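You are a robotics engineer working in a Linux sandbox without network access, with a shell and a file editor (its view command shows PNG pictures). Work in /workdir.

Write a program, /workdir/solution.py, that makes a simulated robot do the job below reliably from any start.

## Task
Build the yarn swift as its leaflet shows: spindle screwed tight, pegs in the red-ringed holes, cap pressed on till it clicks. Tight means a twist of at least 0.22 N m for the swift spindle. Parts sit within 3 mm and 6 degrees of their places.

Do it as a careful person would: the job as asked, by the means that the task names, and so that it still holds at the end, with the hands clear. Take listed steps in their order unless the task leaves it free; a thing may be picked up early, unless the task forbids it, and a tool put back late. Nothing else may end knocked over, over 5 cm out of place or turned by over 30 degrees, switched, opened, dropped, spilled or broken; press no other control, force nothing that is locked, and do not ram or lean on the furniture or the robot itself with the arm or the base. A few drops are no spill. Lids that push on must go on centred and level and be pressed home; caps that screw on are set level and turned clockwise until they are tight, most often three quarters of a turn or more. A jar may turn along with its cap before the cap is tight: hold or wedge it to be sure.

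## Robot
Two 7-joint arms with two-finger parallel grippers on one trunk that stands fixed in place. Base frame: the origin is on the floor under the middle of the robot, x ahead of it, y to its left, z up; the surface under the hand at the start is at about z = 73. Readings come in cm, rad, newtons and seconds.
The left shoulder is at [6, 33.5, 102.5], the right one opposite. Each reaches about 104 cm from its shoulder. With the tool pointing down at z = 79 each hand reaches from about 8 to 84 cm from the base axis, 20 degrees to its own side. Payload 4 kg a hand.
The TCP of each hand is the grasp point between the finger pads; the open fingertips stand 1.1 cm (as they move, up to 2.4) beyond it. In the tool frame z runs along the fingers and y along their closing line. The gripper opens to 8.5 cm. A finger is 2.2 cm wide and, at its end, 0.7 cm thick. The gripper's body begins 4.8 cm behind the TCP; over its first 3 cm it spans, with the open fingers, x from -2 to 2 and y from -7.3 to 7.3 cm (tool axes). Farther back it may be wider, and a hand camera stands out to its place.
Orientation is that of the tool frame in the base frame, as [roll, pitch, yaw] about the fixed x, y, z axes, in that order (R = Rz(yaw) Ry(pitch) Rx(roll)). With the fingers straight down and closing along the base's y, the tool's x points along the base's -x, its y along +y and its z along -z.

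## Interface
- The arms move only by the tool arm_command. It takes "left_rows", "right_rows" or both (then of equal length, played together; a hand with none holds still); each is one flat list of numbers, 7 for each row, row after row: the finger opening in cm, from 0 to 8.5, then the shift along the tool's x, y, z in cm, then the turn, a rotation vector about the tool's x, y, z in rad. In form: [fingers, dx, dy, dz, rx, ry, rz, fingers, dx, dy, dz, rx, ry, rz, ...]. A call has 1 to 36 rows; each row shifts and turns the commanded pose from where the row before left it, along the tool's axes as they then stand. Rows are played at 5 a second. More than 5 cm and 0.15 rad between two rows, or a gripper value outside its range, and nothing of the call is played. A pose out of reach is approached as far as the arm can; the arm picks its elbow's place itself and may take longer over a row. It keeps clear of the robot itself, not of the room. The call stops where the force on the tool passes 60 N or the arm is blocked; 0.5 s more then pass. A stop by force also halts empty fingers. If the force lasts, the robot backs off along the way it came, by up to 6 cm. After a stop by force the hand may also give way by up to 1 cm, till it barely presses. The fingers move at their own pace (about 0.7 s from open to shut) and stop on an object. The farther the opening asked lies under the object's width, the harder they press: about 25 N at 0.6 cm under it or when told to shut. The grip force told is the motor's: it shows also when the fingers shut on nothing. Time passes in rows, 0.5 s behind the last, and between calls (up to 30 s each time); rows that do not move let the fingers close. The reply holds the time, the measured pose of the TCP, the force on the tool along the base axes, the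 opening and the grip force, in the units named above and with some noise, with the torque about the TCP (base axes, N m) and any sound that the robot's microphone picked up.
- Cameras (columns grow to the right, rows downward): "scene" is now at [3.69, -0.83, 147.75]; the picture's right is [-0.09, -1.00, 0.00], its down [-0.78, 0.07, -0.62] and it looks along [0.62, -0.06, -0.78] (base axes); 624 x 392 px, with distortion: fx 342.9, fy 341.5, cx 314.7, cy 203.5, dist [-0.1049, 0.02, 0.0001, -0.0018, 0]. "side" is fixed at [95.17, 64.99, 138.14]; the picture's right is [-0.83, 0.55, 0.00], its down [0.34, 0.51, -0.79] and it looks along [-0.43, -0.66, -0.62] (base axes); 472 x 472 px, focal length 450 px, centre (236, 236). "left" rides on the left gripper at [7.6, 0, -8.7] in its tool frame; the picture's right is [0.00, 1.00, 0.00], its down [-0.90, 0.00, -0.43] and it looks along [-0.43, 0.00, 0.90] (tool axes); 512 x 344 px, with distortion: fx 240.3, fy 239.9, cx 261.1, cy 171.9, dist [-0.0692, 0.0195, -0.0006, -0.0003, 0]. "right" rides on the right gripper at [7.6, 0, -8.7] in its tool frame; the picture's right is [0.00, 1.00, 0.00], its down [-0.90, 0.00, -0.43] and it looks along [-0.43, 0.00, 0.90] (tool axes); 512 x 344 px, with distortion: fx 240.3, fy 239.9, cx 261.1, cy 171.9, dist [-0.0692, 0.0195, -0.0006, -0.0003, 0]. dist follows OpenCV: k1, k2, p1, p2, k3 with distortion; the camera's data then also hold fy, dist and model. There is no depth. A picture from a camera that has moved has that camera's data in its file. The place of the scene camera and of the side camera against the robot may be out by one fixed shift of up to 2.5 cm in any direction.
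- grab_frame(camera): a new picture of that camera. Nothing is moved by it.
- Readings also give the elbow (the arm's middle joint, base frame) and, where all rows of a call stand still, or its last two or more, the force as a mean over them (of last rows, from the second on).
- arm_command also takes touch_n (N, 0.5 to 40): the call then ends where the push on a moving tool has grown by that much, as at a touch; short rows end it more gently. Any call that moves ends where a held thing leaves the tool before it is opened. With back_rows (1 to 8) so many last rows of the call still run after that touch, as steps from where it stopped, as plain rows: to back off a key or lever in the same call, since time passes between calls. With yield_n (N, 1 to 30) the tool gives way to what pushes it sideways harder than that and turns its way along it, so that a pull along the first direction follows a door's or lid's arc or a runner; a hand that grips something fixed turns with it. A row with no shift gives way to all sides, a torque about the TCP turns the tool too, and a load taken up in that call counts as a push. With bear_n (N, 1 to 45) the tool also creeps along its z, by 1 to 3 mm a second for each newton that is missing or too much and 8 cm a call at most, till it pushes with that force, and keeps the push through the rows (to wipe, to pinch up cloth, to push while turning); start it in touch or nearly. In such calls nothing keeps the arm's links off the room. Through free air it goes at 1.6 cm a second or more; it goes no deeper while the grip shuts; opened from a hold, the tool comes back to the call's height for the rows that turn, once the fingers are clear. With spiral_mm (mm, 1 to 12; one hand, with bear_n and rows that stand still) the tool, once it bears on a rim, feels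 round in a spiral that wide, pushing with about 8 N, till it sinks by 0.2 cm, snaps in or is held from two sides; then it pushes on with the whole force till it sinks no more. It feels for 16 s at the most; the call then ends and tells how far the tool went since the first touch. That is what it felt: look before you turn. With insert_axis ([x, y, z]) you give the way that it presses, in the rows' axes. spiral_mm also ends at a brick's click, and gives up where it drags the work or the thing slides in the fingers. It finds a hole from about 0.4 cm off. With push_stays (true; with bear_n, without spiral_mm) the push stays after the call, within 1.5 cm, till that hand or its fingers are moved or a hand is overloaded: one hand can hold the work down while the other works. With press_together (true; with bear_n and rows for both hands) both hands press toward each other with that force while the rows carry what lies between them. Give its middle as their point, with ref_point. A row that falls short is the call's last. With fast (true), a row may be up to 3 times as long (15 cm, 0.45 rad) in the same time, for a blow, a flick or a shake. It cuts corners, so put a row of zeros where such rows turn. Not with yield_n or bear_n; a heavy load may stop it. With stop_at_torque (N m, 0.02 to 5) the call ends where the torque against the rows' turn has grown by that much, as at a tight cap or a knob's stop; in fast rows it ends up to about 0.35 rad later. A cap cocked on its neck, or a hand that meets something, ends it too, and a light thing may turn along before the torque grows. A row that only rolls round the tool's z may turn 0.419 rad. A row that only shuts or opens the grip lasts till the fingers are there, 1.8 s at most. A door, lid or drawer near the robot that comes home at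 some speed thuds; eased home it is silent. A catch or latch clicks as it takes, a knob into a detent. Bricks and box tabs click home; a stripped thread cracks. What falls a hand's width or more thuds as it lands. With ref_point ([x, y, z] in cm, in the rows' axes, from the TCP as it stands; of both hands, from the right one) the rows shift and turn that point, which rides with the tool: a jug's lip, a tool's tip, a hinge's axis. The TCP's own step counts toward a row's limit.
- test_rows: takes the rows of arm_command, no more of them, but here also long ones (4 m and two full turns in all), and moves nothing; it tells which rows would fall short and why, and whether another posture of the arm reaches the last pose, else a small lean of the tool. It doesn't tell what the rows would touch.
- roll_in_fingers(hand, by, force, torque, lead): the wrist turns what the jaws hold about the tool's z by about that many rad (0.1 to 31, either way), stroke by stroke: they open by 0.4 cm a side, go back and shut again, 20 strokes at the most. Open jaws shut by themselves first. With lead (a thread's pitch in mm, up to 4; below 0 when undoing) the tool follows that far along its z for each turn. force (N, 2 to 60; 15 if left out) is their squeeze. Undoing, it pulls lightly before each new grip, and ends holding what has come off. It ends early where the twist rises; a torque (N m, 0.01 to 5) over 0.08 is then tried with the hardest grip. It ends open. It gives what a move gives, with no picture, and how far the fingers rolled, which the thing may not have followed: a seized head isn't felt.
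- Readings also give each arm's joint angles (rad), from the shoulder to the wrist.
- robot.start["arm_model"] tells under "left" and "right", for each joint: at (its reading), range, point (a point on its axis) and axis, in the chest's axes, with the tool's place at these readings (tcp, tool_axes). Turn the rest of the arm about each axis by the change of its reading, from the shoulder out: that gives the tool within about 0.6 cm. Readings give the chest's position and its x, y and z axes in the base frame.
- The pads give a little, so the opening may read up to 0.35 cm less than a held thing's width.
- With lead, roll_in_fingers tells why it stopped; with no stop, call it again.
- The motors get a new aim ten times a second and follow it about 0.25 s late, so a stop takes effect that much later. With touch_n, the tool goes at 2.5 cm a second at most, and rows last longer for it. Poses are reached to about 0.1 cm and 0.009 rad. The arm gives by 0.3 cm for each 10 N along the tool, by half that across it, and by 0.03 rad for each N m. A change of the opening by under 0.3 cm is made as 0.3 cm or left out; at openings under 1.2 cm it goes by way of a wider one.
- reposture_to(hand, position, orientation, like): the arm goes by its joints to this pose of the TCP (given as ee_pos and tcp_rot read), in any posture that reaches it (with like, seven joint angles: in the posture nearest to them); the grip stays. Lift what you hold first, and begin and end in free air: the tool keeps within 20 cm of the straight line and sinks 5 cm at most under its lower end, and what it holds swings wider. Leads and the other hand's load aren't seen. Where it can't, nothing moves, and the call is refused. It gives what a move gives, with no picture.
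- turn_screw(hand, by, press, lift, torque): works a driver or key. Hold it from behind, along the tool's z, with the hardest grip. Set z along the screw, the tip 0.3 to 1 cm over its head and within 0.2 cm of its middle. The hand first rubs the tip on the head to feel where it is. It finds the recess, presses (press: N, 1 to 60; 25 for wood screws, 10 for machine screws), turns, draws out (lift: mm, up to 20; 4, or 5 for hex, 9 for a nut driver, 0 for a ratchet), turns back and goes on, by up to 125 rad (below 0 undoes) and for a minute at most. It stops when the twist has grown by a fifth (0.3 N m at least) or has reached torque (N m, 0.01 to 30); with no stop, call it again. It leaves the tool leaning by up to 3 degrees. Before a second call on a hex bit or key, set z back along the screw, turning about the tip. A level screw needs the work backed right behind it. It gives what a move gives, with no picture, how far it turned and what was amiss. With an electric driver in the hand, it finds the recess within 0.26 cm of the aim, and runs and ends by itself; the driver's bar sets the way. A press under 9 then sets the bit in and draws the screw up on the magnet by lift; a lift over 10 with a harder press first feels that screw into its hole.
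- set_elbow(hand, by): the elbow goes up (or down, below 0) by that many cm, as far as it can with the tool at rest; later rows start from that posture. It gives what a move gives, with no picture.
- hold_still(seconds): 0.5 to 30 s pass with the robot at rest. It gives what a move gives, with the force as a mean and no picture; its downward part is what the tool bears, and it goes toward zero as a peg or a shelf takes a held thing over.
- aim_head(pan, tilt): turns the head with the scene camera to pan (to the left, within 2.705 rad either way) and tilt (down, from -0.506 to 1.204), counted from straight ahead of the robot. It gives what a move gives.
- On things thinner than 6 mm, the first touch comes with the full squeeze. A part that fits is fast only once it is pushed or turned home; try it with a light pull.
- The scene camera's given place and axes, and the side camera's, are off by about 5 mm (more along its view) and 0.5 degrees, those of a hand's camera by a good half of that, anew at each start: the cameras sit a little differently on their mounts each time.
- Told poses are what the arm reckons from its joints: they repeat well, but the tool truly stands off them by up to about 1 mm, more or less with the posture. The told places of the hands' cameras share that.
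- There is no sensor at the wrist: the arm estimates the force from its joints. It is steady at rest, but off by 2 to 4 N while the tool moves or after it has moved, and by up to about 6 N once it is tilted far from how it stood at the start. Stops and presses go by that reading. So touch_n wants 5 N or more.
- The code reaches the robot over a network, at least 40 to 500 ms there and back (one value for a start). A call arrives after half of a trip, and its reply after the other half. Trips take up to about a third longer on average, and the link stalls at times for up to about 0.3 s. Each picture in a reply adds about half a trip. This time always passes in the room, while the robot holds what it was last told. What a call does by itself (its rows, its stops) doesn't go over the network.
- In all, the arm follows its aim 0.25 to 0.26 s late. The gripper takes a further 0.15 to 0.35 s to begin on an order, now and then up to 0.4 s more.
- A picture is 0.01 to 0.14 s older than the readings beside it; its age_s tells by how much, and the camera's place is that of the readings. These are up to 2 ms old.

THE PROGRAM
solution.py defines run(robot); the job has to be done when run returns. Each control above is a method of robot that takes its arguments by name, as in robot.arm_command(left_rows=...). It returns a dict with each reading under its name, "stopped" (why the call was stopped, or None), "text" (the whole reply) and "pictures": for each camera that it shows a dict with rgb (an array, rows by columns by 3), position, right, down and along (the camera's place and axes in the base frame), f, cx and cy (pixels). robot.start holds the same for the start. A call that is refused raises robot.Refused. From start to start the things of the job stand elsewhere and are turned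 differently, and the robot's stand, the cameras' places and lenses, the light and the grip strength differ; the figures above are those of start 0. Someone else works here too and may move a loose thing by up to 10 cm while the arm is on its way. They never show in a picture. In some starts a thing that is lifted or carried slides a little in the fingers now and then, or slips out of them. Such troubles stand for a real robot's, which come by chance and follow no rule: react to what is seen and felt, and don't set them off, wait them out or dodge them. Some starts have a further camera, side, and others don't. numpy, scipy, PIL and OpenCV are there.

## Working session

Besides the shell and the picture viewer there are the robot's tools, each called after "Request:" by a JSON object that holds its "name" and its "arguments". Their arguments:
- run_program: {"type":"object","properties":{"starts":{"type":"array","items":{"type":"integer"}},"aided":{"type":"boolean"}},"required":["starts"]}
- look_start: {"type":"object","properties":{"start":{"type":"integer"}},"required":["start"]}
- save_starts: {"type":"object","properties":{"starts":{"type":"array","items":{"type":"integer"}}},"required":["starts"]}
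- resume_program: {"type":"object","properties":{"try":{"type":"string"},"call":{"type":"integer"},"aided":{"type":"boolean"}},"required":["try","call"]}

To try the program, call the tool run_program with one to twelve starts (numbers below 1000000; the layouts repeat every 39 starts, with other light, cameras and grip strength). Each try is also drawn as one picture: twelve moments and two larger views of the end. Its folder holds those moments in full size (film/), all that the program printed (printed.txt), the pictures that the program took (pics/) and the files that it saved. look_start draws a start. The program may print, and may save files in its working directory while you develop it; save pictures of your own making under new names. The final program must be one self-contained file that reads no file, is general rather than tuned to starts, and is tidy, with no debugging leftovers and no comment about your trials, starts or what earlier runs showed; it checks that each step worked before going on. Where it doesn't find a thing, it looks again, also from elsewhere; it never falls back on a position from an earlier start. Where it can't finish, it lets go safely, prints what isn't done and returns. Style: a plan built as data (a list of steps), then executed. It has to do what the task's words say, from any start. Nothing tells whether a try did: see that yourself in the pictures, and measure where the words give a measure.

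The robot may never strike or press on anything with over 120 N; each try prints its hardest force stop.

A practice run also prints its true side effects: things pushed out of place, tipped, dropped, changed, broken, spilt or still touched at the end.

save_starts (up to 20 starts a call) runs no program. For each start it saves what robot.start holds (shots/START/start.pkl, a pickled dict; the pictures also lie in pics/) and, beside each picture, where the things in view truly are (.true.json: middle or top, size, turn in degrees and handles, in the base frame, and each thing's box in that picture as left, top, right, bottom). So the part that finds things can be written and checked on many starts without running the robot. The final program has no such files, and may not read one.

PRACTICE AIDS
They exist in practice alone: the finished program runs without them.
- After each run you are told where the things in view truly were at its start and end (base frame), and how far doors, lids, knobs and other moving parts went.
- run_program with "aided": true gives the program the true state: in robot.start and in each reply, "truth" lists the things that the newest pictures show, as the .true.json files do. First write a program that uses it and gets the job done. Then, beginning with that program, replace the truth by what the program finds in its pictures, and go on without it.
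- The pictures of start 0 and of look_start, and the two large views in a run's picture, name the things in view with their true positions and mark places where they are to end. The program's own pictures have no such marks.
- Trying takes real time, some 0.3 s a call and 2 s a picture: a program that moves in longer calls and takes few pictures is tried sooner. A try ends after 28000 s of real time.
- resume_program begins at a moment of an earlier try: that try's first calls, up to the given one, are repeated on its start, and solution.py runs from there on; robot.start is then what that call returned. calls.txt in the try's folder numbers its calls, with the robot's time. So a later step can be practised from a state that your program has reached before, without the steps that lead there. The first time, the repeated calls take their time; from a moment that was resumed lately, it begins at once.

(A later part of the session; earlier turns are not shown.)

```bash
cd /workdir && cat src/f_planning.py src/i_plan.py
```

```text
# ---------------------------------------------------------------- room to move

class Relief:
    """How high things stand over each spot, to keep hands and loads clear of them."""

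    STEP, CORNER, SIZE = 0.2, np.array([0.0, -90.0]), (650, 900)

    def __init__(self, things, floor):
        self.floor, self.widened = floor, {}
        self.ground = np.full(self.SIZE, floor, np.float32)
        self.top = np.zeros(self.SIZE, np.float32)
        for thing in things:
            if thing.kind == "board":
                corners = self.cells(carry(thing.pose, BOARD_CORNERS * 1.01))
                cv2.fillConvexPoly(self.ground, corners[:, ::-1].astype(np.int32), float(thing.pose[2, 3]))
            for solid in thing.shape.solids:
                self.add(solid, thing.pose)

    def add(self, solid, pose):
        corners = carry(pose, solid.corners)
        cells = self.cells(corners)
        low, high = cells.min(0), cells.max(0) + 1
        covered = np.zeros(high - low, np.uint8)
        cv2.fillConvexPoly(covered, cv2.convexHull((cells - low)[:, ::-1].astype(np.int32)), 1)
        spots = lattice(*map(range, low, high)) * self.STEP + self.CORNER
        planes = solid.planes @ inverse(pose)
        planes = planes[planes[:, 2] > 0.2]
        height = (-(spots @ planes[:, :2].T + planes[:, 3]) / planes[:, 2]).min(1, initial=corners[:, 2].max())
        patch = self.top[low[0]:high[0], low[1]:high[1]]
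        np.maximum(patch, covered * height.reshape(covered.shape), out=patch)

    def cells(self, points):
        cells = np.round((points[..., :2] - self.CORNER) / self.STEP).astype(int)
        return cells.clip(0, np.subtract(self.SIZE, 1))

    def overlap(self, points, margin):
        """By how much each set of points must rise to keep that margin from things and stay off the floor."""
        if margin not in self.widened:
            disc = cv2.getStructuringElement(cv2.MORPH_ELLIPSE, (2 * round(margin / self.STEP) + 1,) * 2)
            self.widened[margin] = np.maximum(cv2.dilate(self.top, disc) + margin / 2, self.ground + 0.04)
        cells = self.cells(points)
        return (self.widened[margin][cells[..., 0], cells[..., 1]] - points[..., 2]).max(-1)

    def clear(self, points, margin):
        return self.overlap(points, margin) < 0

    def crowding(self, poses, opening):
        """A cost for how near the hand comes to things in these poses; infinite if it touches."""
        fingers = carry_each(poses, finger_shape(round(opening, 1)).skin())
        palm = carry_each(poses, PALM.skin(1.6))
        cost = np.where(self.clear(fingers, 0.2) & self.clear(palm - 0.4 * Z, 1.0), 0.0, np.inf)
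        return cost + 1.0 * ~self.clear(fingers, 0.6) + 0.7 * ~self.clear(palm - 1.2 * Z, 2.4)


def hand_points(arm, opening):
    """Points on the hand and its load, in the tool's frame."""
    points = [finger_shape(round(opening, 1)).skin(), PALM.skin(1.6)]
    return np.vstack(points + ([carry(arm.held.pose, arm.held.shape.skin())] if arm.held else []))


def limbs(chain, joints):
    """Points along the middle of the upper arm and the forearm, for each posture."""
    points = chain.forward(joints)[1]
    parts = np.linspace(0, 1, 7)[:, None]
    return np.concatenate([points[:, None, a] * (1 - parts) + points[:, None, b] * parts
                           for a, b in ((1, 3), (3, 5))], 1)


def gaps_to(other, poses, points):
    """For each pose, how far these points of a hand keep from the other arm, up to 5 cm."""
    skin = [carry(thing.pose, thing.shape.skin(1.6)) for thing in other.body()]
    placed = carry_each(np.asarray(poses), points)
    near = cKDTree(np.vstack(skin)).query(placed, distance_upper_bound=5)[0]
    core = cKDTree(limbs(other.chain, other.joints[None])[0]).query(placed, distance_upper_bound=10)[0]
    return np.minimum(near, core - 5).min(1, initial=5)


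def arch(heights):
    """The lowest profile without a dip that is nowhere under the heights."""
    profile, at = heights.copy(), 0
    while at < len(heights) - 1:
        span = ((heights[at + 1:] - heights[at]) / np.arange(1, len(heights) - at)).argmax() + 1
        profile[at:at + span + 1] = np.linspace(heights[at], heights[at + span], span + 1)
        at += span
    return profile


# How far a way may bulge to the side and upwards, and how high over the table it keeps.
DIRECT = ((0, 0), (0, 8))
DETOURS = DIRECT + ((12, 0), (-12, 0), (12, 10), (-12, 10), (24, 4), (-24, 4), (0, 18))
HEADROOM = 4.2


def route(arm, goal, relief, bulges=DIRECT):
    """Poses that take the hand up, over things and down to the goal; None if there are none."""
    start, points = arm.aim, hand_points(arm, max(arm.opening, arm.width))
    sideways = unit(np.cross(Z, place_of(goal - start)) + 1e-3 * Y)
    least_gap = min(2.5, gaps_to(arm.other, [start], points[::3])[0] - 0.3)
    for about_tool, long_way in ((False, False), (True, False), (True, True), (False, True)):
        straight = np.array([start] + sweep(start, goal, about_tool, long_way, per_row=3))
        bulge = np.minimum(1.5 * np.sin(np.linspace(0, np.pi, len(straight))), 1)
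        for aside, over in bulges:
            way = straight.copy()
            way[:, :3, 3] += aside * bulge[:, None] * sideways
            placed = carry_each(way, points)
            lifts = np.max([relief.overlap(placed, 1.6) + 0.6, over * bulge,
                            relief.floor + HEADROOM - placed[..., 2].min(1)], 0)
            tops = [raised(*row) for row in zip(way[::3], arch(maximum_filter1d(lifts, 5)[::3]))]
            poses = sweep(start, tops[0], step=2.5) + tops[:1]
            poses += [pose for a, b in zip(tops, tops[1:]) for pose in sweep(a, b, step=ROW_SHIFT + 0.3)]
            poses += tops[-1:] + sweep(tops[-1], goal, step=2.5)
            if gaps_to(arm.other, poses, points[::3]).min() > least_gap and arm.chain.can_follow(arm.joints, poses):
                return poses + [goal]
    return None


# ---------------------------------------------------------------- grips

Grip = namedtuple("Grip", "pose cost")
Transfer = namedtuple("Transfer", "cost arm hold opening goal")
WIDTHS = {"foot": 3.4, "cross bar": 3.4, "dark arm": 3.0, "pale arm": 3.0,
          "washer": 4.0, "spindle": 4.2, "peg": 1.8, "cap": 2.6}
# For turned parts: the height that is gripped, and how far the fingertips may pass it.
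HOLDS = {"washer": (0.2, (0.5, 0.1)), "spindle": (2.0, (1.0,)),
         "peg": (6.6, (1.4, 0.6, 0.0)), "cap": (1.35, (1.0, 0.6, 0.2))}
HOVER, PLAY, SQUEEZE = 5.0, (2.2, 1.0), 0.8


@lru_cache(None)
def grips(kind):
    """The tool's poses on a part, all with the fingers closing along the part's y."""
    def grip(point, tilt, beyond, cost):
        back = shift(Z * (beyond - fingertip(WIDTHS[kind])))
        return Grip(shift(point) @ turn(Y * tilt * DEG) @ DOWN @ back, cost)

    if kind in BARS:
        return [grip([along, 0, 0.2 + 1.1 * abs(np.sin(tilt * DEG))], tilt, 0, cost + (tilt / 30) ** 2)
                for along, cost in ((3.4, 0), (4.4, 0.8), (-3.4, 2.5), (-4.4, 3.3), (6.5, 4))
                for tilt in range(-30, 31, 10)]
    height, passes = HOLDS[kind]
    tilts = (-10, 0, 10, 20, 180) if kind == "washer" else np.arange(-180, 180, 11.25)
    return [grip(Z * height, tilt, beyond, n) for n, beyond in enumerate(passes) for tilt in tilts]


def likenesses(kind, pose):
    """The poses in which a part fills the same place as in this one."""
    if kind in BARS:
        return np.array([pose, pose @ turn(Z * np.pi)])
    if abs(pose[2, 2]) < 0.95:
        pose = pose @ turn(Z * np.arctan2(pose[2, 1], pose[2, 0]))
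    return np.array([pose @ turn(Z * angle) for angle in np.arange(0, 360, 15) * DEG])


def hand_costs(arm, tools, relief, opening, hover):
    """What it costs to have the tool in each pose and that far above it, and the wrist's angle."""
    costs, wrists = np.full(len(tools), np.inf), np.zeros(len(tools))
    lean = np.arccos(np.clip(-tools[:, 2, 2], -1, 1))
    fit = np.flatnonzero((lean < 62 * DEG) & (np.abs(tools[:, 2, 1]) < 0.27))
    if len(fit):
        joints, strain = arm.chain.solve(tools[fit])
        strain = (strain + arm.chain.solve(raised(tools[fit], hover))[1]) / 2
        wrists[fit] = joints[:, 6]
        fit, strain = fit[np.isfinite(strain)], strain[np.isfinite(strain)]
    if len(fit):
        costs[fit] = (strain + relief.crowding(tools[fit], opening) + (lean[fit] / (35 * DEG)) ** 2
                      + 12 * np.abs(tools[fit, 2, 1]))
    return costs, wrists


def transfers(kind, start, goals, arms, relief, goal_relief, entry=0.0):
    """For each goal, the cheapest way to take the part from the start and set it there."""
    on_part = np.array([grip.pose for grip in grips(kind)])
    grip_costs = np.array([grip.cost for grip in grips(kind)])
    starts = likenesses(kind, start)
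    if kind in BARS:
        edge = shift(Z * 0.8)
        starts = np.array([raised(pose, abs(lean) * 2.6) @ edge @ turn(X * lean) @ inverse(edge)
                           for pose in starts for lean in (0, 0.12, -0.12, 0.24, -0.24)])
    ends = np.array([likenesses(kind, goal) for goal in goals])
    picks = starts[None] @ on_part[:, None]
    best = [Transfer(np.inf, None, None, None, None)] * len(goals)
    for arm in arms:
        tries = [hand_costs(arm, picks.reshape(-1, 4, 4), relief, WIDTHS[kind] + gap, HOVER) for gap in PLAY]
        pick_costs = np.array([costs + n for n, (costs, _) in enumerate(tries)]).reshape(2, *picks.shape[:2])
        pick_wrists = tries[0][1].reshape(picks.shape[:2])
        for g in np.flatnonzero(np.isfinite(pick_costs).any((0, 2))):
            costs, wrists = hand_costs(arm, ends.reshape(-1, 4, 4) @ on_part[g], goal_relief,
                                       WIDTHS[kind] + PLAY[1], entry + 2)
            costs, wrists = costs.reshape(ends.shape[:2]), wrists.reshape(ends.shape[:2])
            total = (grip_costs[g] + pick_costs[:, g].min(0)[:, None] + costs[:, None]
                     + 0.15 * np.abs(wrists[:, None] - pick_wrists[g][:, None])
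                     + 0.05 * np.abs(pick_wrists[g] - arm.joints[6])[:, None])
            for n, table in enumerate(total):
                s, e = np.unravel_index(table.argmin(), table.shape)
                if table[s, e] < best[n].cost:
                    hold = inverse(start) @ starts[s], on_part[g]
                    opening = WIDTHS[kind] + PLAY[pick_costs[:, g, s].argmin()]
                    best[n] = Transfer(table[s, e], arm, hold, opening, ends[n, e])
    return best


# ---------------------------------------------------------------- places to look from

def viewpoints(mount, target, leans, distances):
    """Tool poses from which the hand's camera has the target in the upper middle of its picture."""
    poses = []
    for lean, distance, side, up in lattice(np.multiply(leans, DEG), distances, (-1, 1), (0.05, 0.35)):
        camera = turn(Y * lean) @ shift(Z * distance) @ turn(X * np.pi) @ turn(Z * side * np.pi / 2) @ turn(X * -up)
        poses.append(camera @ inverse(mount))
    bearings = np.array([shift(target) @ turn(Z * angle) for angle in np.arange(0, 360, 15) * DEG])
    return (bearings[:, None] @ np.array(poses)).reshape(-1, 4, 4)


def telling(eye, part, blockers, direction):
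    """How much a part's edges near its nose, seen from the eye, tell of its place along a direction."""
    rows = part.shape.contours(carry(inverse(part.pose), eye))
    points, tangents = carry(part.pose, rows[:, :3]), rows[:, 3:6] @ part.pose[:3, :3].T
    weights = rows[:, 6] / (1 + (length(rows[:, :3] - Z * part.shape.low[2]) / 3) ** 2)
    weights *= ~np.any([part.hides(eye, points, 0.06)] + [t.hides(eye, points, -0.3) for t in blockers], 0)
    return weights @ (unit(np.cross(tangents, points - eye)) @ direction * 20 / length(points - eye)) ** 2


def ranked_viewpoints(arm, target, relief, blockers, leans, distances):
    """Reachable, unhindered viewpoints of the target, best first.

    If the other hand holds a part, those are preferred that show what its own camera cannot tell.
    """
    other, tools = arm.other, viewpoints(arm.mount, target, leans, distances)
    tools = np.vstack([tools[tools[:, 2, 2] < -0.55], arm.aim[None]])
    joints, costs = arm.chain.solve(tools)
    costs += relief.crowding(raised(tools, -2.0), FULL_OPENING)
    costs += 0.02 * length((tools - arm.aim)[:, :3, 3]) + 0.1 * np.abs(joints[:, 6] - arm.joints[6])
    cameras = tools @ arm.mount
    sights = target - cameras[:, :3, 3]
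    centred = (unit(sights) * cameras[:, :3, 2]).sum(1) > 0.92
    steep = -unit(sights)[:, 2] > np.cos((max(leans) + 2) * DEG)
    costs += np.where(centred & steep & (length(sights) < max(distances) + 1), 0.08 * length(sights), np.inf)
    gaps = length(limbs(arm.chain, joints)[:, :, None] - limbs(other.chain, other.joints[None])).min((1, 2))
    costs += np.where(gaps < 14, np.inf, np.maximum(22 - gaps, 0) * 0.2)
    fit = np.flatnonzero(np.isfinite(costs))
    around = target + np.vstack([circle(1.0, 0.3, 6), Z * 1.2])
    eyes, points = np.repeat(cameras[fit, :3, 3], len(around), 0), np.tile(around, (len(fit), 1))
    hidden = np.any([thing.hides(eyes, points) for thing in blockers], 0).reshape(-1, len(around)).sum(1)
    costs[fit] += np.where(hidden > 3, np.inf, hidden)
    if other.held:
        *hand, part = other.body()
        depth = unit(target - place_of(other.pose @ other.mount))
        eyes, which = np.unique(cameras[fit, :3, 3].round(1), axis=0, return_inverse=True)
        told = np.array([telling(eye, part, hand, depth) for eye in eyes])
        costs[fit] += 4 * np.sqrt(told.max(initial=0.1) / (told[which.ravel()] + 0.1))
    for n in np.argsort(costs)[:np.isfinite(costs).sum()]:
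        if gaps_to(other, tools[n:n + 1], hand_points(arm, FULL_OPENING))[0] > 3.5:
            yield tools[n]


# ---------------------------------------------------------------- the plan

Step = namedtuple("Step", "action part")
PLAN = [
    Step("look_round", "parts"),
    Step("set_out", "foot"),
    Step("fit", "cross bar"),
    Step("fit", "spindle"),
    Step("tighten", "spindle"),
    Step("fit", "washer"),
    Step("fit", "dark arm"),
    Step("fit", "pale arm"),
    *(Step("fit", peg) for peg in PEGS),
    Step("fit", "cap"),
    Step("press", "cap"),
    Step("inspect", "swift"),
    Step("stand_clear", "hands"),
]
ATTEMPTS = 6


def in_words(step):
    return f"{step.part} ({step.action.replace('_', ' ')})"


def carry_out(job, steps, refusal, done=()):
    """Works through the steps, looking again after each setback. Returns those that are left."""
    setbacks, shaken = Counter(), False
    while True:
        done = [step for step in done if step.part in job.built or step.part not in PARTS]
        left = [step for step in steps if step not in done]
        if not left or setbacks[left[0]] == ATTEMPTS:
            return left
        step = left[0]
        try:
            if shaken:
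                job.recover(step.part)
                shaken = False
            else:
                getattr(job, step.action)(step.part)
                done.append(step)
        except (Setback, refusal) as trouble:
            print(f"{in_words(step)}: {trouble}")
            setbacks[step] += 1
            shaken = True


def run(robot):
    job = Job(robot)
    left = carry_out(job, PLAN, robot.Refused)
    if left:
        print("Not done:", ", ".join(map(in_words, left)))
        for arm in job.arms:
            with suppress(Setback, robot.Refused):
                job.give_up(arm)
```

```bash
cd /workdir && cat src/g_cell.py
```

```text
# ---------------------------------------------------------------- the swift

# Where a part goes (its pose on a carrier), by which fitted parts that seat is measured, and
# the heights over the seat at which the part begins to enter, is let go, and comes to rest.
Joint = namedtuple("Joint", "carrier pose marks entry release rest", defaults=(0.0, 0.0))
BASE = ("foot", "cross bar", "spindle", "washer")
PEGS = ("peg 1", "peg 2", "peg 3", "peg 4")
ROTOR = ("dark arm", "pale arm", *PEGS, "cap")
KNOB_TOP = FOOT_HEIGHT + KNOB_HEIGHT
PIN_LEFT, CAP_AT = PIN - WASHER_HEIGHT, ARM_HEIGHT + 0.2
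THREAD, THREAD_PITCH = STUD - FOOT_HEIGHT / 2, 0.125
JOINTS = {
    "cross bar": Joint("foot", flat(0, 0, 0, 90 * DEG), BASE[:1], FOOT_HEIGHT / 2),
    "spindle": Joint("foot", flat(0, 0, FOOT_HEIGHT), BASE[:2], STUD, THREAD, THREAD),
    "washer": Joint("foot", flat(0, 0, KNOB_TOP), BASE[:3], PIN, 0.6),
    "dark arm": Joint("foot", flat(0, 0, KNOB_TOP + WASHER_HEIGHT, 45 * DEG), BASE, PIN_LEFT),
    "pale arm": Joint("dark arm", flat(0, 0, 0, 90 * DEG), ("dark arm", "spindle"), PIN_LEFT - ARM_HEIGHT / 2),
    "peg 1": Joint("dark arm", flat(RING_AT, 0, ARM_HEIGHT), ("dark arm",), TENON),
    "peg 2": Joint("dark arm", flat(-RING_AT, 0, ARM_HEIGHT), ("dark arm",), TENON),
    "peg 3": Joint("dark arm", flat(0, RING_AT, ARM_HEIGHT), ("pale arm",), TENON),
    "peg 4": Joint("dark arm", flat(0, -RING_AT, ARM_HEIGHT), ("pale arm",), TENON),
    "cap": Joint("dark arm", flat(0, 0, CAP_AT), ("pale arm", "dark arm", "spindle"), PIN_LEFT - CAP_AT),
}
PARTS = BASE + ROTOR


def kind_of(name):
    return "peg" if name in PEGS else name


def part_at(name, pose):
    return Thing(kind_of(name), SHAPES[kind_of(name)], pose)


def on_site(name):
    """A part's pose in the finished swift, against the foot."""
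    return on_site(JOINTS[name].carrier) @ JOINTS[name].pose if name in JOINTS else np.eye(4)


def nearest_likeness(kind, pose, to):
    """Of the poses in which a part fills the same place as in pose, the one nearest to another."""
    yaw = yaw_of(inverse(pose) @ to)
    return pose @ turn(Z * (np.round(yaw / np.pi) * np.pi if kind in BARS else yaw))


def room_left(sites, name, points):
    """By how much a thing's points keep out of the way of the bars that are fitted before it."""
    room = np.inf
    for bar_name in BARS:
        if name not in PARTS or PARTS.index(bar_name) < max(PARTS.index(name), 1):
            local = np.abs(carry_each(inverse(sites @ on_site(bar_name)), points)[..., :2])
            gap = length(np.maximum(local - SHAPES[bar_name].high[:2], 0)).min(-1)
            needed = 2.0 if bar_name in BASE else 1.0 if name in BARS else 3.0
            room = np.minimum(room, gap - needed)
    return room


def footprint(thing):
    points = carry(thing.pose, thing.shape.skin(1.6))
    return points[np.unique(np.round(points[:, :2] / 1.2), axis=0, return_index=True)[1]]


def site_costs(sites, things):
    """How ill each pose of the foot suits: for what lies in the way there, and for the reach."""
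    costs = np.zeros(len(sites))
    for name, thing in things.items():
        if name != "foot":
            room = room_left(sites, name, footprint(thing))
            in_the_way = np.inf if name in PEGS or name not in PARTS else 6.0
            costs += np.where(room < 0, in_the_way, np.maximum(1 - room / 3, 0) ** 2)
    rings = carry_each(sites, np.array([place_of(on_site(peg)) for peg in PEGS]))
    costs += (np.maximum(rings[..., 0].max(1) - 70, 0) / 6) ** 2 + (sites[:, 1, 3] / 14) ** 2
    costs += (np.maximum(44 - sites[:, 0, 3], 0) / 6) ** 2
    ends = carry_each(sites, circle(10.0, count=4))
    return np.where(on_board(things["board"], ends, 1.0).all(1), costs, np.inf)


def board_poses(board, step, yaws):
    spots = lattice(np.arange(-26, 9, step), np.arange(-40, 41, step))
    return (board.pose @ np.array([flat(x, y, 0) for x, y in spots])[:, None]
            @ np.array([turn(Z * yaw * DEG) for yaw in yaws])).reshape(-1, 4, 4)


# ---------------------------------------------------------------- the work place

# Where both hands look from: offset from the middle of their half of the board, yaw and lean.
STATIONS = (((-4, 0, 27), 80, 0), ((-10, 0, 25), 165, -10), ((-8, 0, 17), 100, 0))
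FAR_STATIONS = (((-12, 20, 28), 170, 0), ((-12, 18, 28), 20, 10), ((-22, 0, 28), 110, 0))


class Cell:
    """The two arms, and what is known of the things on the table."""

    def __init__(self, robot):
        self.arms = left, right = Arm(robot, "left"), Arm(robot, "right")
        left.other, right.other = right, left
        self.things = {}
        self.built = []
        self.floor = SURFACE_GUESS + BOARD_THICKNESS

    def free_arms(self):
        return [arm for arm in self.arms if arm.held is None]

    def holder_of(self, name):
        return next((arm for arm in self.arms if arm.held and arm.held_name == name), None)

    def all_but(self, *names):
        return [thing for name, thing in self.things.items() if name not in names]

    def relief(self, *without):
        return Relief(self.all_but(*without), self.floor - BOARD_THICKNESS)

    def seat(self, name):
        """Where a part belongs, as the swift now stands or is going to."""
        carrier = JOINTS[name].carrier
        return (self.things[carrier].pose if carrier in self.built else self.seat(carrier)) @ JOINTS[name].pose

    def move_built(self, name, motion):
        """Books a level motion of a fitted part: its group follows, and the other keeps to the axis."""
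        group, hub = BASE if name in BASE else ROTOR, place_of(self.things["foot"].pose)
        along = shift((carry(motion, hub) - hub) * [1, 1, 0])
        turned_along = along @ shift(hub) @ turn(Z * yaw_of(motion)) @ shift(-hub)
        for part in self.built:
            thing = self.things[part]
            self.things[part] = thing.at((turned_along if part in group else along) @ thing.pose)

    # ------------------------------------------------------------ moving

    def rest_pose(self, arm):
        return pointing((43, arm.sign * 46, self.floor + 26), arm.sign * 120 * DEG)

    def travel(self, arm, goal):
        """Takes the hand over things to the goal; the other one gives way if it must."""
        if arm.held is None and arm.contorted():
            self.park(arm)
        relief = self.relief()
        poses = route(arm, goal, relief)
        for giving_way in (arm.other, arm):
            if poses is None and (giving_way is arm or giving_way.held is None):
                self.park(giving_way)
            poses = poses or route(arm, goal, relief, DETOURS)
        if poses is None:
            raise Setback(f"the {arm.side} hand has no free way")
        if not fly({arm: poses}):
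            raise Setback(f"the {arm.side} hand did not get there ({arm.stopped or 'out of reach'})")

    def park(self, arm):
        """Takes a hand out of the way, into an easy posture."""
        goal = self.rest_pose(arm)
        if length(place_of(arm.pose - goal)) > 1:
            poses = route(arm, goal, self.relief(), DETOURS)
            fly({arm: poses or sweep(arm.aim, raised(arm.aim, max(goal[2, 3] + 6 - arm.aim[2, 3], 0)))})
        arm.unwind(goal)

    # ------------------------------------------------------------ looking

    def look_from(self, centres, offset, yaw, lean):
        """One view from each free hand, in mirrored poses beside the two centres."""
        relief, moves = self.relief(), {}
        for arm, centre in zip(self.arms, centres):
            if arm.held is None:
                goal = pointing(centre + np.multiply(offset, (1, arm.sign, 1)), arm.sign * yaw * DEG,
                                lean * DEG, arm.sign * yaw * DEG)
                arm.opening = FULL_OPENING
                if arm.pose[2, 3] > self.floor + 22:
                    arm.unwind(goal)
                moves[arm] = route(arm, goal, relief) or [arm.aim]
        fly(moves)
        return [arm.look() for arm in moves]

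    def halves(self):
        return carry(self.things["board"].pose, [(-8, 22, 0), (-8, -22, 0)])

    def survey(self):
        """Finds the board, learns how the cameras sit on the hands, and finds all the parts."""
        self.things = {}
        high = self.floor + 33
        fly({arm: sweep(arm.aim, raised(arm.aim, max(high - arm.aim[2, 3], 0))) for arm in self.arms})
        pairs, board = [], None
        for x, yaw, lean in ((46, 20, 12), (52, 90, 0), (40, 40, 25)):
            pairs.append(self.look_from(np.zeros((2, 3)), (x, 26, high), yaw, lean))
            board = find_board(sum(pairs, []), self.floor)
            if board:
                break
        if board is None:
            raise Setback("the green board does not show")
        self.set_board(board)
        pairs += [self.look_from(self.halves(), *station) for station in STATIONS]
        by_hand, views = list(zip(*pairs)), sum(pairs, [])
        self.set_mounts(by_hand, [rough_mount(own) for own in by_hand])
        self.find_loose(BARS, views)
        bars = [self.things[name] for name in BARS if name in self.things]
        mounts, higher = calibrate(by_hand, bars, [self.things["leaflet"]])
        self.set_mounts(by_hand, mounts)
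        self.floor += higher
        self.things = {}
        self.set_board(find_board(views, self.floor) or board)
        self.find_loose(BARS + PEGS + ("washer", "spindle", "cap"), views)

    def set_mounts(self, views_by_hand, mounts):
        for arm, views, mount in zip(self.arms, views_by_hand, mounts):
            arm.mount = mount
            for view in views:
                view.mount = mount

    def set_board(self, board):
        self.things["board"] = board
        self.things["leaflet"] = part_at("leaflet", board.pose @ shift(LEAFLET_AT))

    def find_loose(self, names, views):
        for name in names:
            found = find(kind_of(name), views, self.things["board"], self.all_but("board", name))
            if found:
                self.things[name] = found

    def locate(self, name, views):
        """Measures a part, with all that is fixed to it. Tells whether it is still about where it was."""
        group = [part for part in self.built if (part in BASE) == (name in BASE)] if name in self.built else [name]
        spread = (0.5, 0.5, 0.1 if name in self.built else 0, 0, 0, 0.06)
        things = [self.things[part] for part in group]
        motion, share, amount = refit(things, views, self.all_but(*group), spread, (12, 4, 3, 2))
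        if share < (0.45 if name in self.built else least_share(kind_of(name))) or amount < 20:
            return False
        if name in self.built:
            self.move_built(name, motion)
        else:
            self.things[name] = self.things[name].at(motion @ self.things[name].pose)
        return True

    def turns_out_reversed(self, name, view):
        """Whether a close view shows a turned part the other way round. If so, books it so."""
        part = self.things[name]
        middle = shift(Z * BODIES[part.kind][1])
        rival = part.at(part.pose @ middle @ turn(Y * np.pi) @ inverse(middle))
        own, other = (fitted(thing, [view], self.all_but(name), (4, 3, 2)) for thing in (part, rival))
        if other.merit > 1.15 * own.merit:
            self.things[name] = other.thing
        return self.things[name] is not part

    def is_seated(self, name, views):
        """Whether a part that is lost from sight stands in its seat. If so, books it as fitted."""
        if name in JOINTS and set(PARTS[:PARTS.index(name)]) <= set(self.built):
            for height in {0.0, JOINTS[name].rest}:
                with suppress(Setback):
                    self.confirm(name, views[-2:], height)
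                    return True
                self.things.pop(name, None)
        return False

    def find_again(self, name, views):
        """Measures a part, or seeks it all over the views. Tells whether it was found."""
        if self.locate(name, views) if name in self.things else self.is_seated(name, views):
            return True
        board, kind = self.things["board"], kind_of(name)
        if name in self.built:
            last = self.things[name].pose
            found = find(kind, views, board, self.all_but("board", *self.built), last[2, 3] - self.floor)
            if found:
                self.move_built(name, nearest_likeness(kind, found.pose, last) @ inverse(last))
        else:
            found = find(kind, views, board, self.all_but("board", name))
            if found:
                self.things[name] = found
        return found is not None

    def search(self, names, places=()):
        """Looks for parts: near these places, then over the board, then round it."""
        def lookouts():
            for target in places:
                for arm in sorted(self.free_arms(), key=lambda arm: -arm.sign * target[1]):
                    if self.watch(arm, target, (10, 25, 40), (28, 34)):
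                        yield [arm.look()]
                        break
            for arm in self.free_arms():
                self.park(arm)
            for station in STATIONS + FAR_STATIONS:
                yield self.look_from(self.halves(), *station)

        missing, views = list(names), []
        for new in lookouts():
            views += new
            missing = [name for name in missing if not self.find_again(name, views)]
            if not missing:
                return
        raise Setback(f"the {missing[0]} does not show anywhere")

    def watch(self, arm, target, leans=(32, 45, 58), distances=(19, 23, 28, 33)):
        """Brings the hand's camera to where it sees the target well."""
        blockers = arm.other.body()[:2]
        blockers += [thing for thing in self.things.values() if thing.distance(target[None])[0] > 2.5]
        if arm.contorted():
            self.park(arm)
        arm.opening = FULL_OPENING
        relief = self.relief()
        for tool in islice(ranked_viewpoints(arm, target, relief, blockers, leans, distances), 12):
            if np.allclose(tool, arm.aim) and arm.width > FULL_OPENING - 0.2:
                return True
            poses = route(arm, tool, relief)
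            if poses and fly({arm: poses}):
                return True
        return False

    def compare(self, name, part, views, frame, spread, reach=12):
        """Measures a part, free to move by that spread in that frame, and the parts that it goes on.

        A part that no hand holds is taken to move with those. Returns its pose, or None if it is
        not there, and its seat, both in the first view's reckoning.
        """
        seat, marks = self.seat(name), JOINTS[name].marks
        spreads, sights = [], []
        part_links = [unknown(spreads, spread, frame)]
        mark_links = group_links(spreads, [self.things[mark] for mark in marks],
                                 (0.3, 0.3, 0.08, 0.002, 0.002, 0.03), seat)
        part_links += [] if self.holder_of(name) else mark_links[0]
        for n, view in enumerate(views):
            astray = [unknown(spreads, (0.15,) * 3 + (0.003,) * 3, shift(place_of(seat)), -1)] if n else []
            nearer = [] if name in BARS else [unknown(spreads, (0, 0, 0.3, 0, 0, 0), facing(view, middle_of(part)))]
            hands = [thing for thing in view.hands if thing.kind not in SHAPES]
            sights.append(Sight(view, part, hands + self.all_but(name), part_links + nearer + astray))
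            sights += [Sight(view, self.things[mark], hands + [part] + self.all_but(mark, name), links + astray)
                       for mark, links in zip(marks, mark_links)]
        values, scores = adjust(sights, spreads, (reach, 4, 3, 2, 2))
        is_part = np.array([sight.thing is part for sight in sights])
        if np.dot(scores[~is_part].sum(0), (1, -0.5)) <= 0:
            raise Setback(f"the {marks[0]} is not where it was")
        measured = seat @ twist(values[1])
        self.move_built(marks[0], measured @ inverse(seat))
        shows = np.dot(scores[is_part].sum(0), (1, -least_share(part.kind))) > 0
        return moved(Sight(None, part, [], part_links), values).pose if shows else None, measured

    def measure(self, arm, views, unsure):
        """Measures how the held part sits in the fingers. Returns its seat, as the first view has it."""
        name, tool = arm.held_name, views[0].tool
        for slide in (0.75,) if unsure else (0.25, 0.75):
            pose, seat = self.compare(name, arm.held.at(tool @ arm.held.pose), views, tool @ shift(Z * 1.5),
                                      (slide, 0.04, slide, 0.008, slide / 8, 0.008), int(4 + 32 * slide))
            if pose is not None:
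                arm.held = arm.held.at(inverse(tool) @ pose)
                return seat
        raise Setback(f"the {name} does not sit in the fingers as it should")

    def confirm(self, name, views, height=0.0):
        """Checks that a part is in its seat, about that high over it, and books it as fitted.

        Returns how high it stands.
        """
        expected = part_at(name, raised(self.seat(name), height))
        pose, seat = self.compare(name, expected, views, expected.pose, (0.1, 0.1, 0.3, 0.02, 0.02, 0.02))
        self.built = [part for part in self.built if part != name]
        self.things.pop(name, None)
        if pose is None:
            raise Setback(f"the {name} does not show in its seat")
        height = np.clip(pose[2, 3] - seat[2, 3], 0, JOINTS[name].rest)
        off = inverse(raised(seat, height)) @ pose
        if length(place_of(off)) > 0.28 or length(rotation_vector(off)) > 0.1:
            self.things[name] = expected.at(pose)
            raise Setback(f"the {name} is {length(place_of(off)):.1f} cm off its seat")
        self.things[name] = expected.at(raised(self.seat(name), height))
        self.built.append(name)
        return height

    # ------------------------------------------------------------ handling

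    def pick(self, name, transfer):
        """Takes a part from where it lies and lifts it clear."""
        arm, (spin, grip) = transfer.arm, transfer.hold
        planned = self.things[name].pose @ spin @ grip
        arm.opening, arm.destination = transfer.opening, None
        self.travel(arm, raised(planned, HOVER))
        view = arm.look()
        if not self.locate(name, [view]):
            raise Setback(f"the {name} is not where it was")
        part = self.things[name]
        if (name == "cap" or abs(part.pose[2, 2]) < 0.5) and self.turns_out_reversed(name, view):
            raise Setback(f"the {name} lies the other way round")
        tool = part.pose @ spin @ grip
        shifted = length(place_of(tool - planned)) > 0.2
        if shifted and np.isinf(self.relief(name).crowding(tool[None], arm.opening)[0]):
            raise Setback(f"the fingers have no room beside the {name}")
        arm.go(raised(tool, HOVER - 1))
        if not arm.go(tool, step=0.5, touch_n=8) and arm.pose[2, 3] > tool[2, 3] + 0.3:
            raise Setback(f"the fingers met something above the {name}")
        arm.fingers(WIDTHS[part.kind] - SQUEEZE)
        if not arm.grips(WIDTHS[part.kind]):
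            raise Setback(f"the fingers did not close on the {name}")
        short = shift(place_of(inverse(arm.pose) @ tool) * [1, 0, 1])
        arm.held, arm.held_name = self.things.pop(name).at(short @ inverse(grip)), name
        if not arm.go(raised(arm.aim, 3.0), step=0.8):
            raise Setback(f"the {name} did not come up ({arm.stopped})")

    def let_go(self, arm):
        """Opens the fingers and lifts them off the part."""
        part, arm.held = arm.held.at(arm.pose @ arm.held.pose), None
        self.things[arm.held_name] = part
        arm.fingers(WIDTHS[part.kind] + PLAY[1])
        arm.go(raised(arm.aim, HOVER), step=1.2)

    def set_down(self, arm, goal):
        """Carries the held part to a pose on the board and leaves it there."""
        tool = goal @ inverse(arm.held.pose)
        self.travel(arm, raised(tool, 2.0))
        if not arm.go(raised(tool, -0.3), step=0.2, touch_n=6) and arm.pose[2, 3] > tool[2, 3] + 1.0:
            raise Setback(f"the {arm.held_name} met something on its way down")
        self.let_go(arm)
        self.things[arm.held_name].pose = goal

    def line_up(self, arm, tool, seat, height):
        """Brings the held part, last seen with the tool at that pose, that high over its seat.

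        Returns how far it was off to the side.
        """
        now = tool @ arm.held.pose
        goal = raised(nearest_likeness(arm.held.kind, seat, now), height)
        wanted = goal @ inverse(now) @ arm.pose
        nose, misses = carry(arm.held.pose, Z * arm.held.shape.low[2]), []
        for gain in (1.0, 0.8, 0.6):
            off, miss = inverse(arm.pose) @ wanted, carry(wanted, nose) - carry(arm.pose, nose)
            misses.append(length(miss[:2]))
            if misses[-1] < 0.04 and abs(miss[2]) < 0.2 and length(rotation_vector(off)) < 0.01:
                break
            arm.go(arm.aim @ twist(gain * np.r_[place_of(off), rotation_vector(off)]), step=0.6)
        return misses[0]
```

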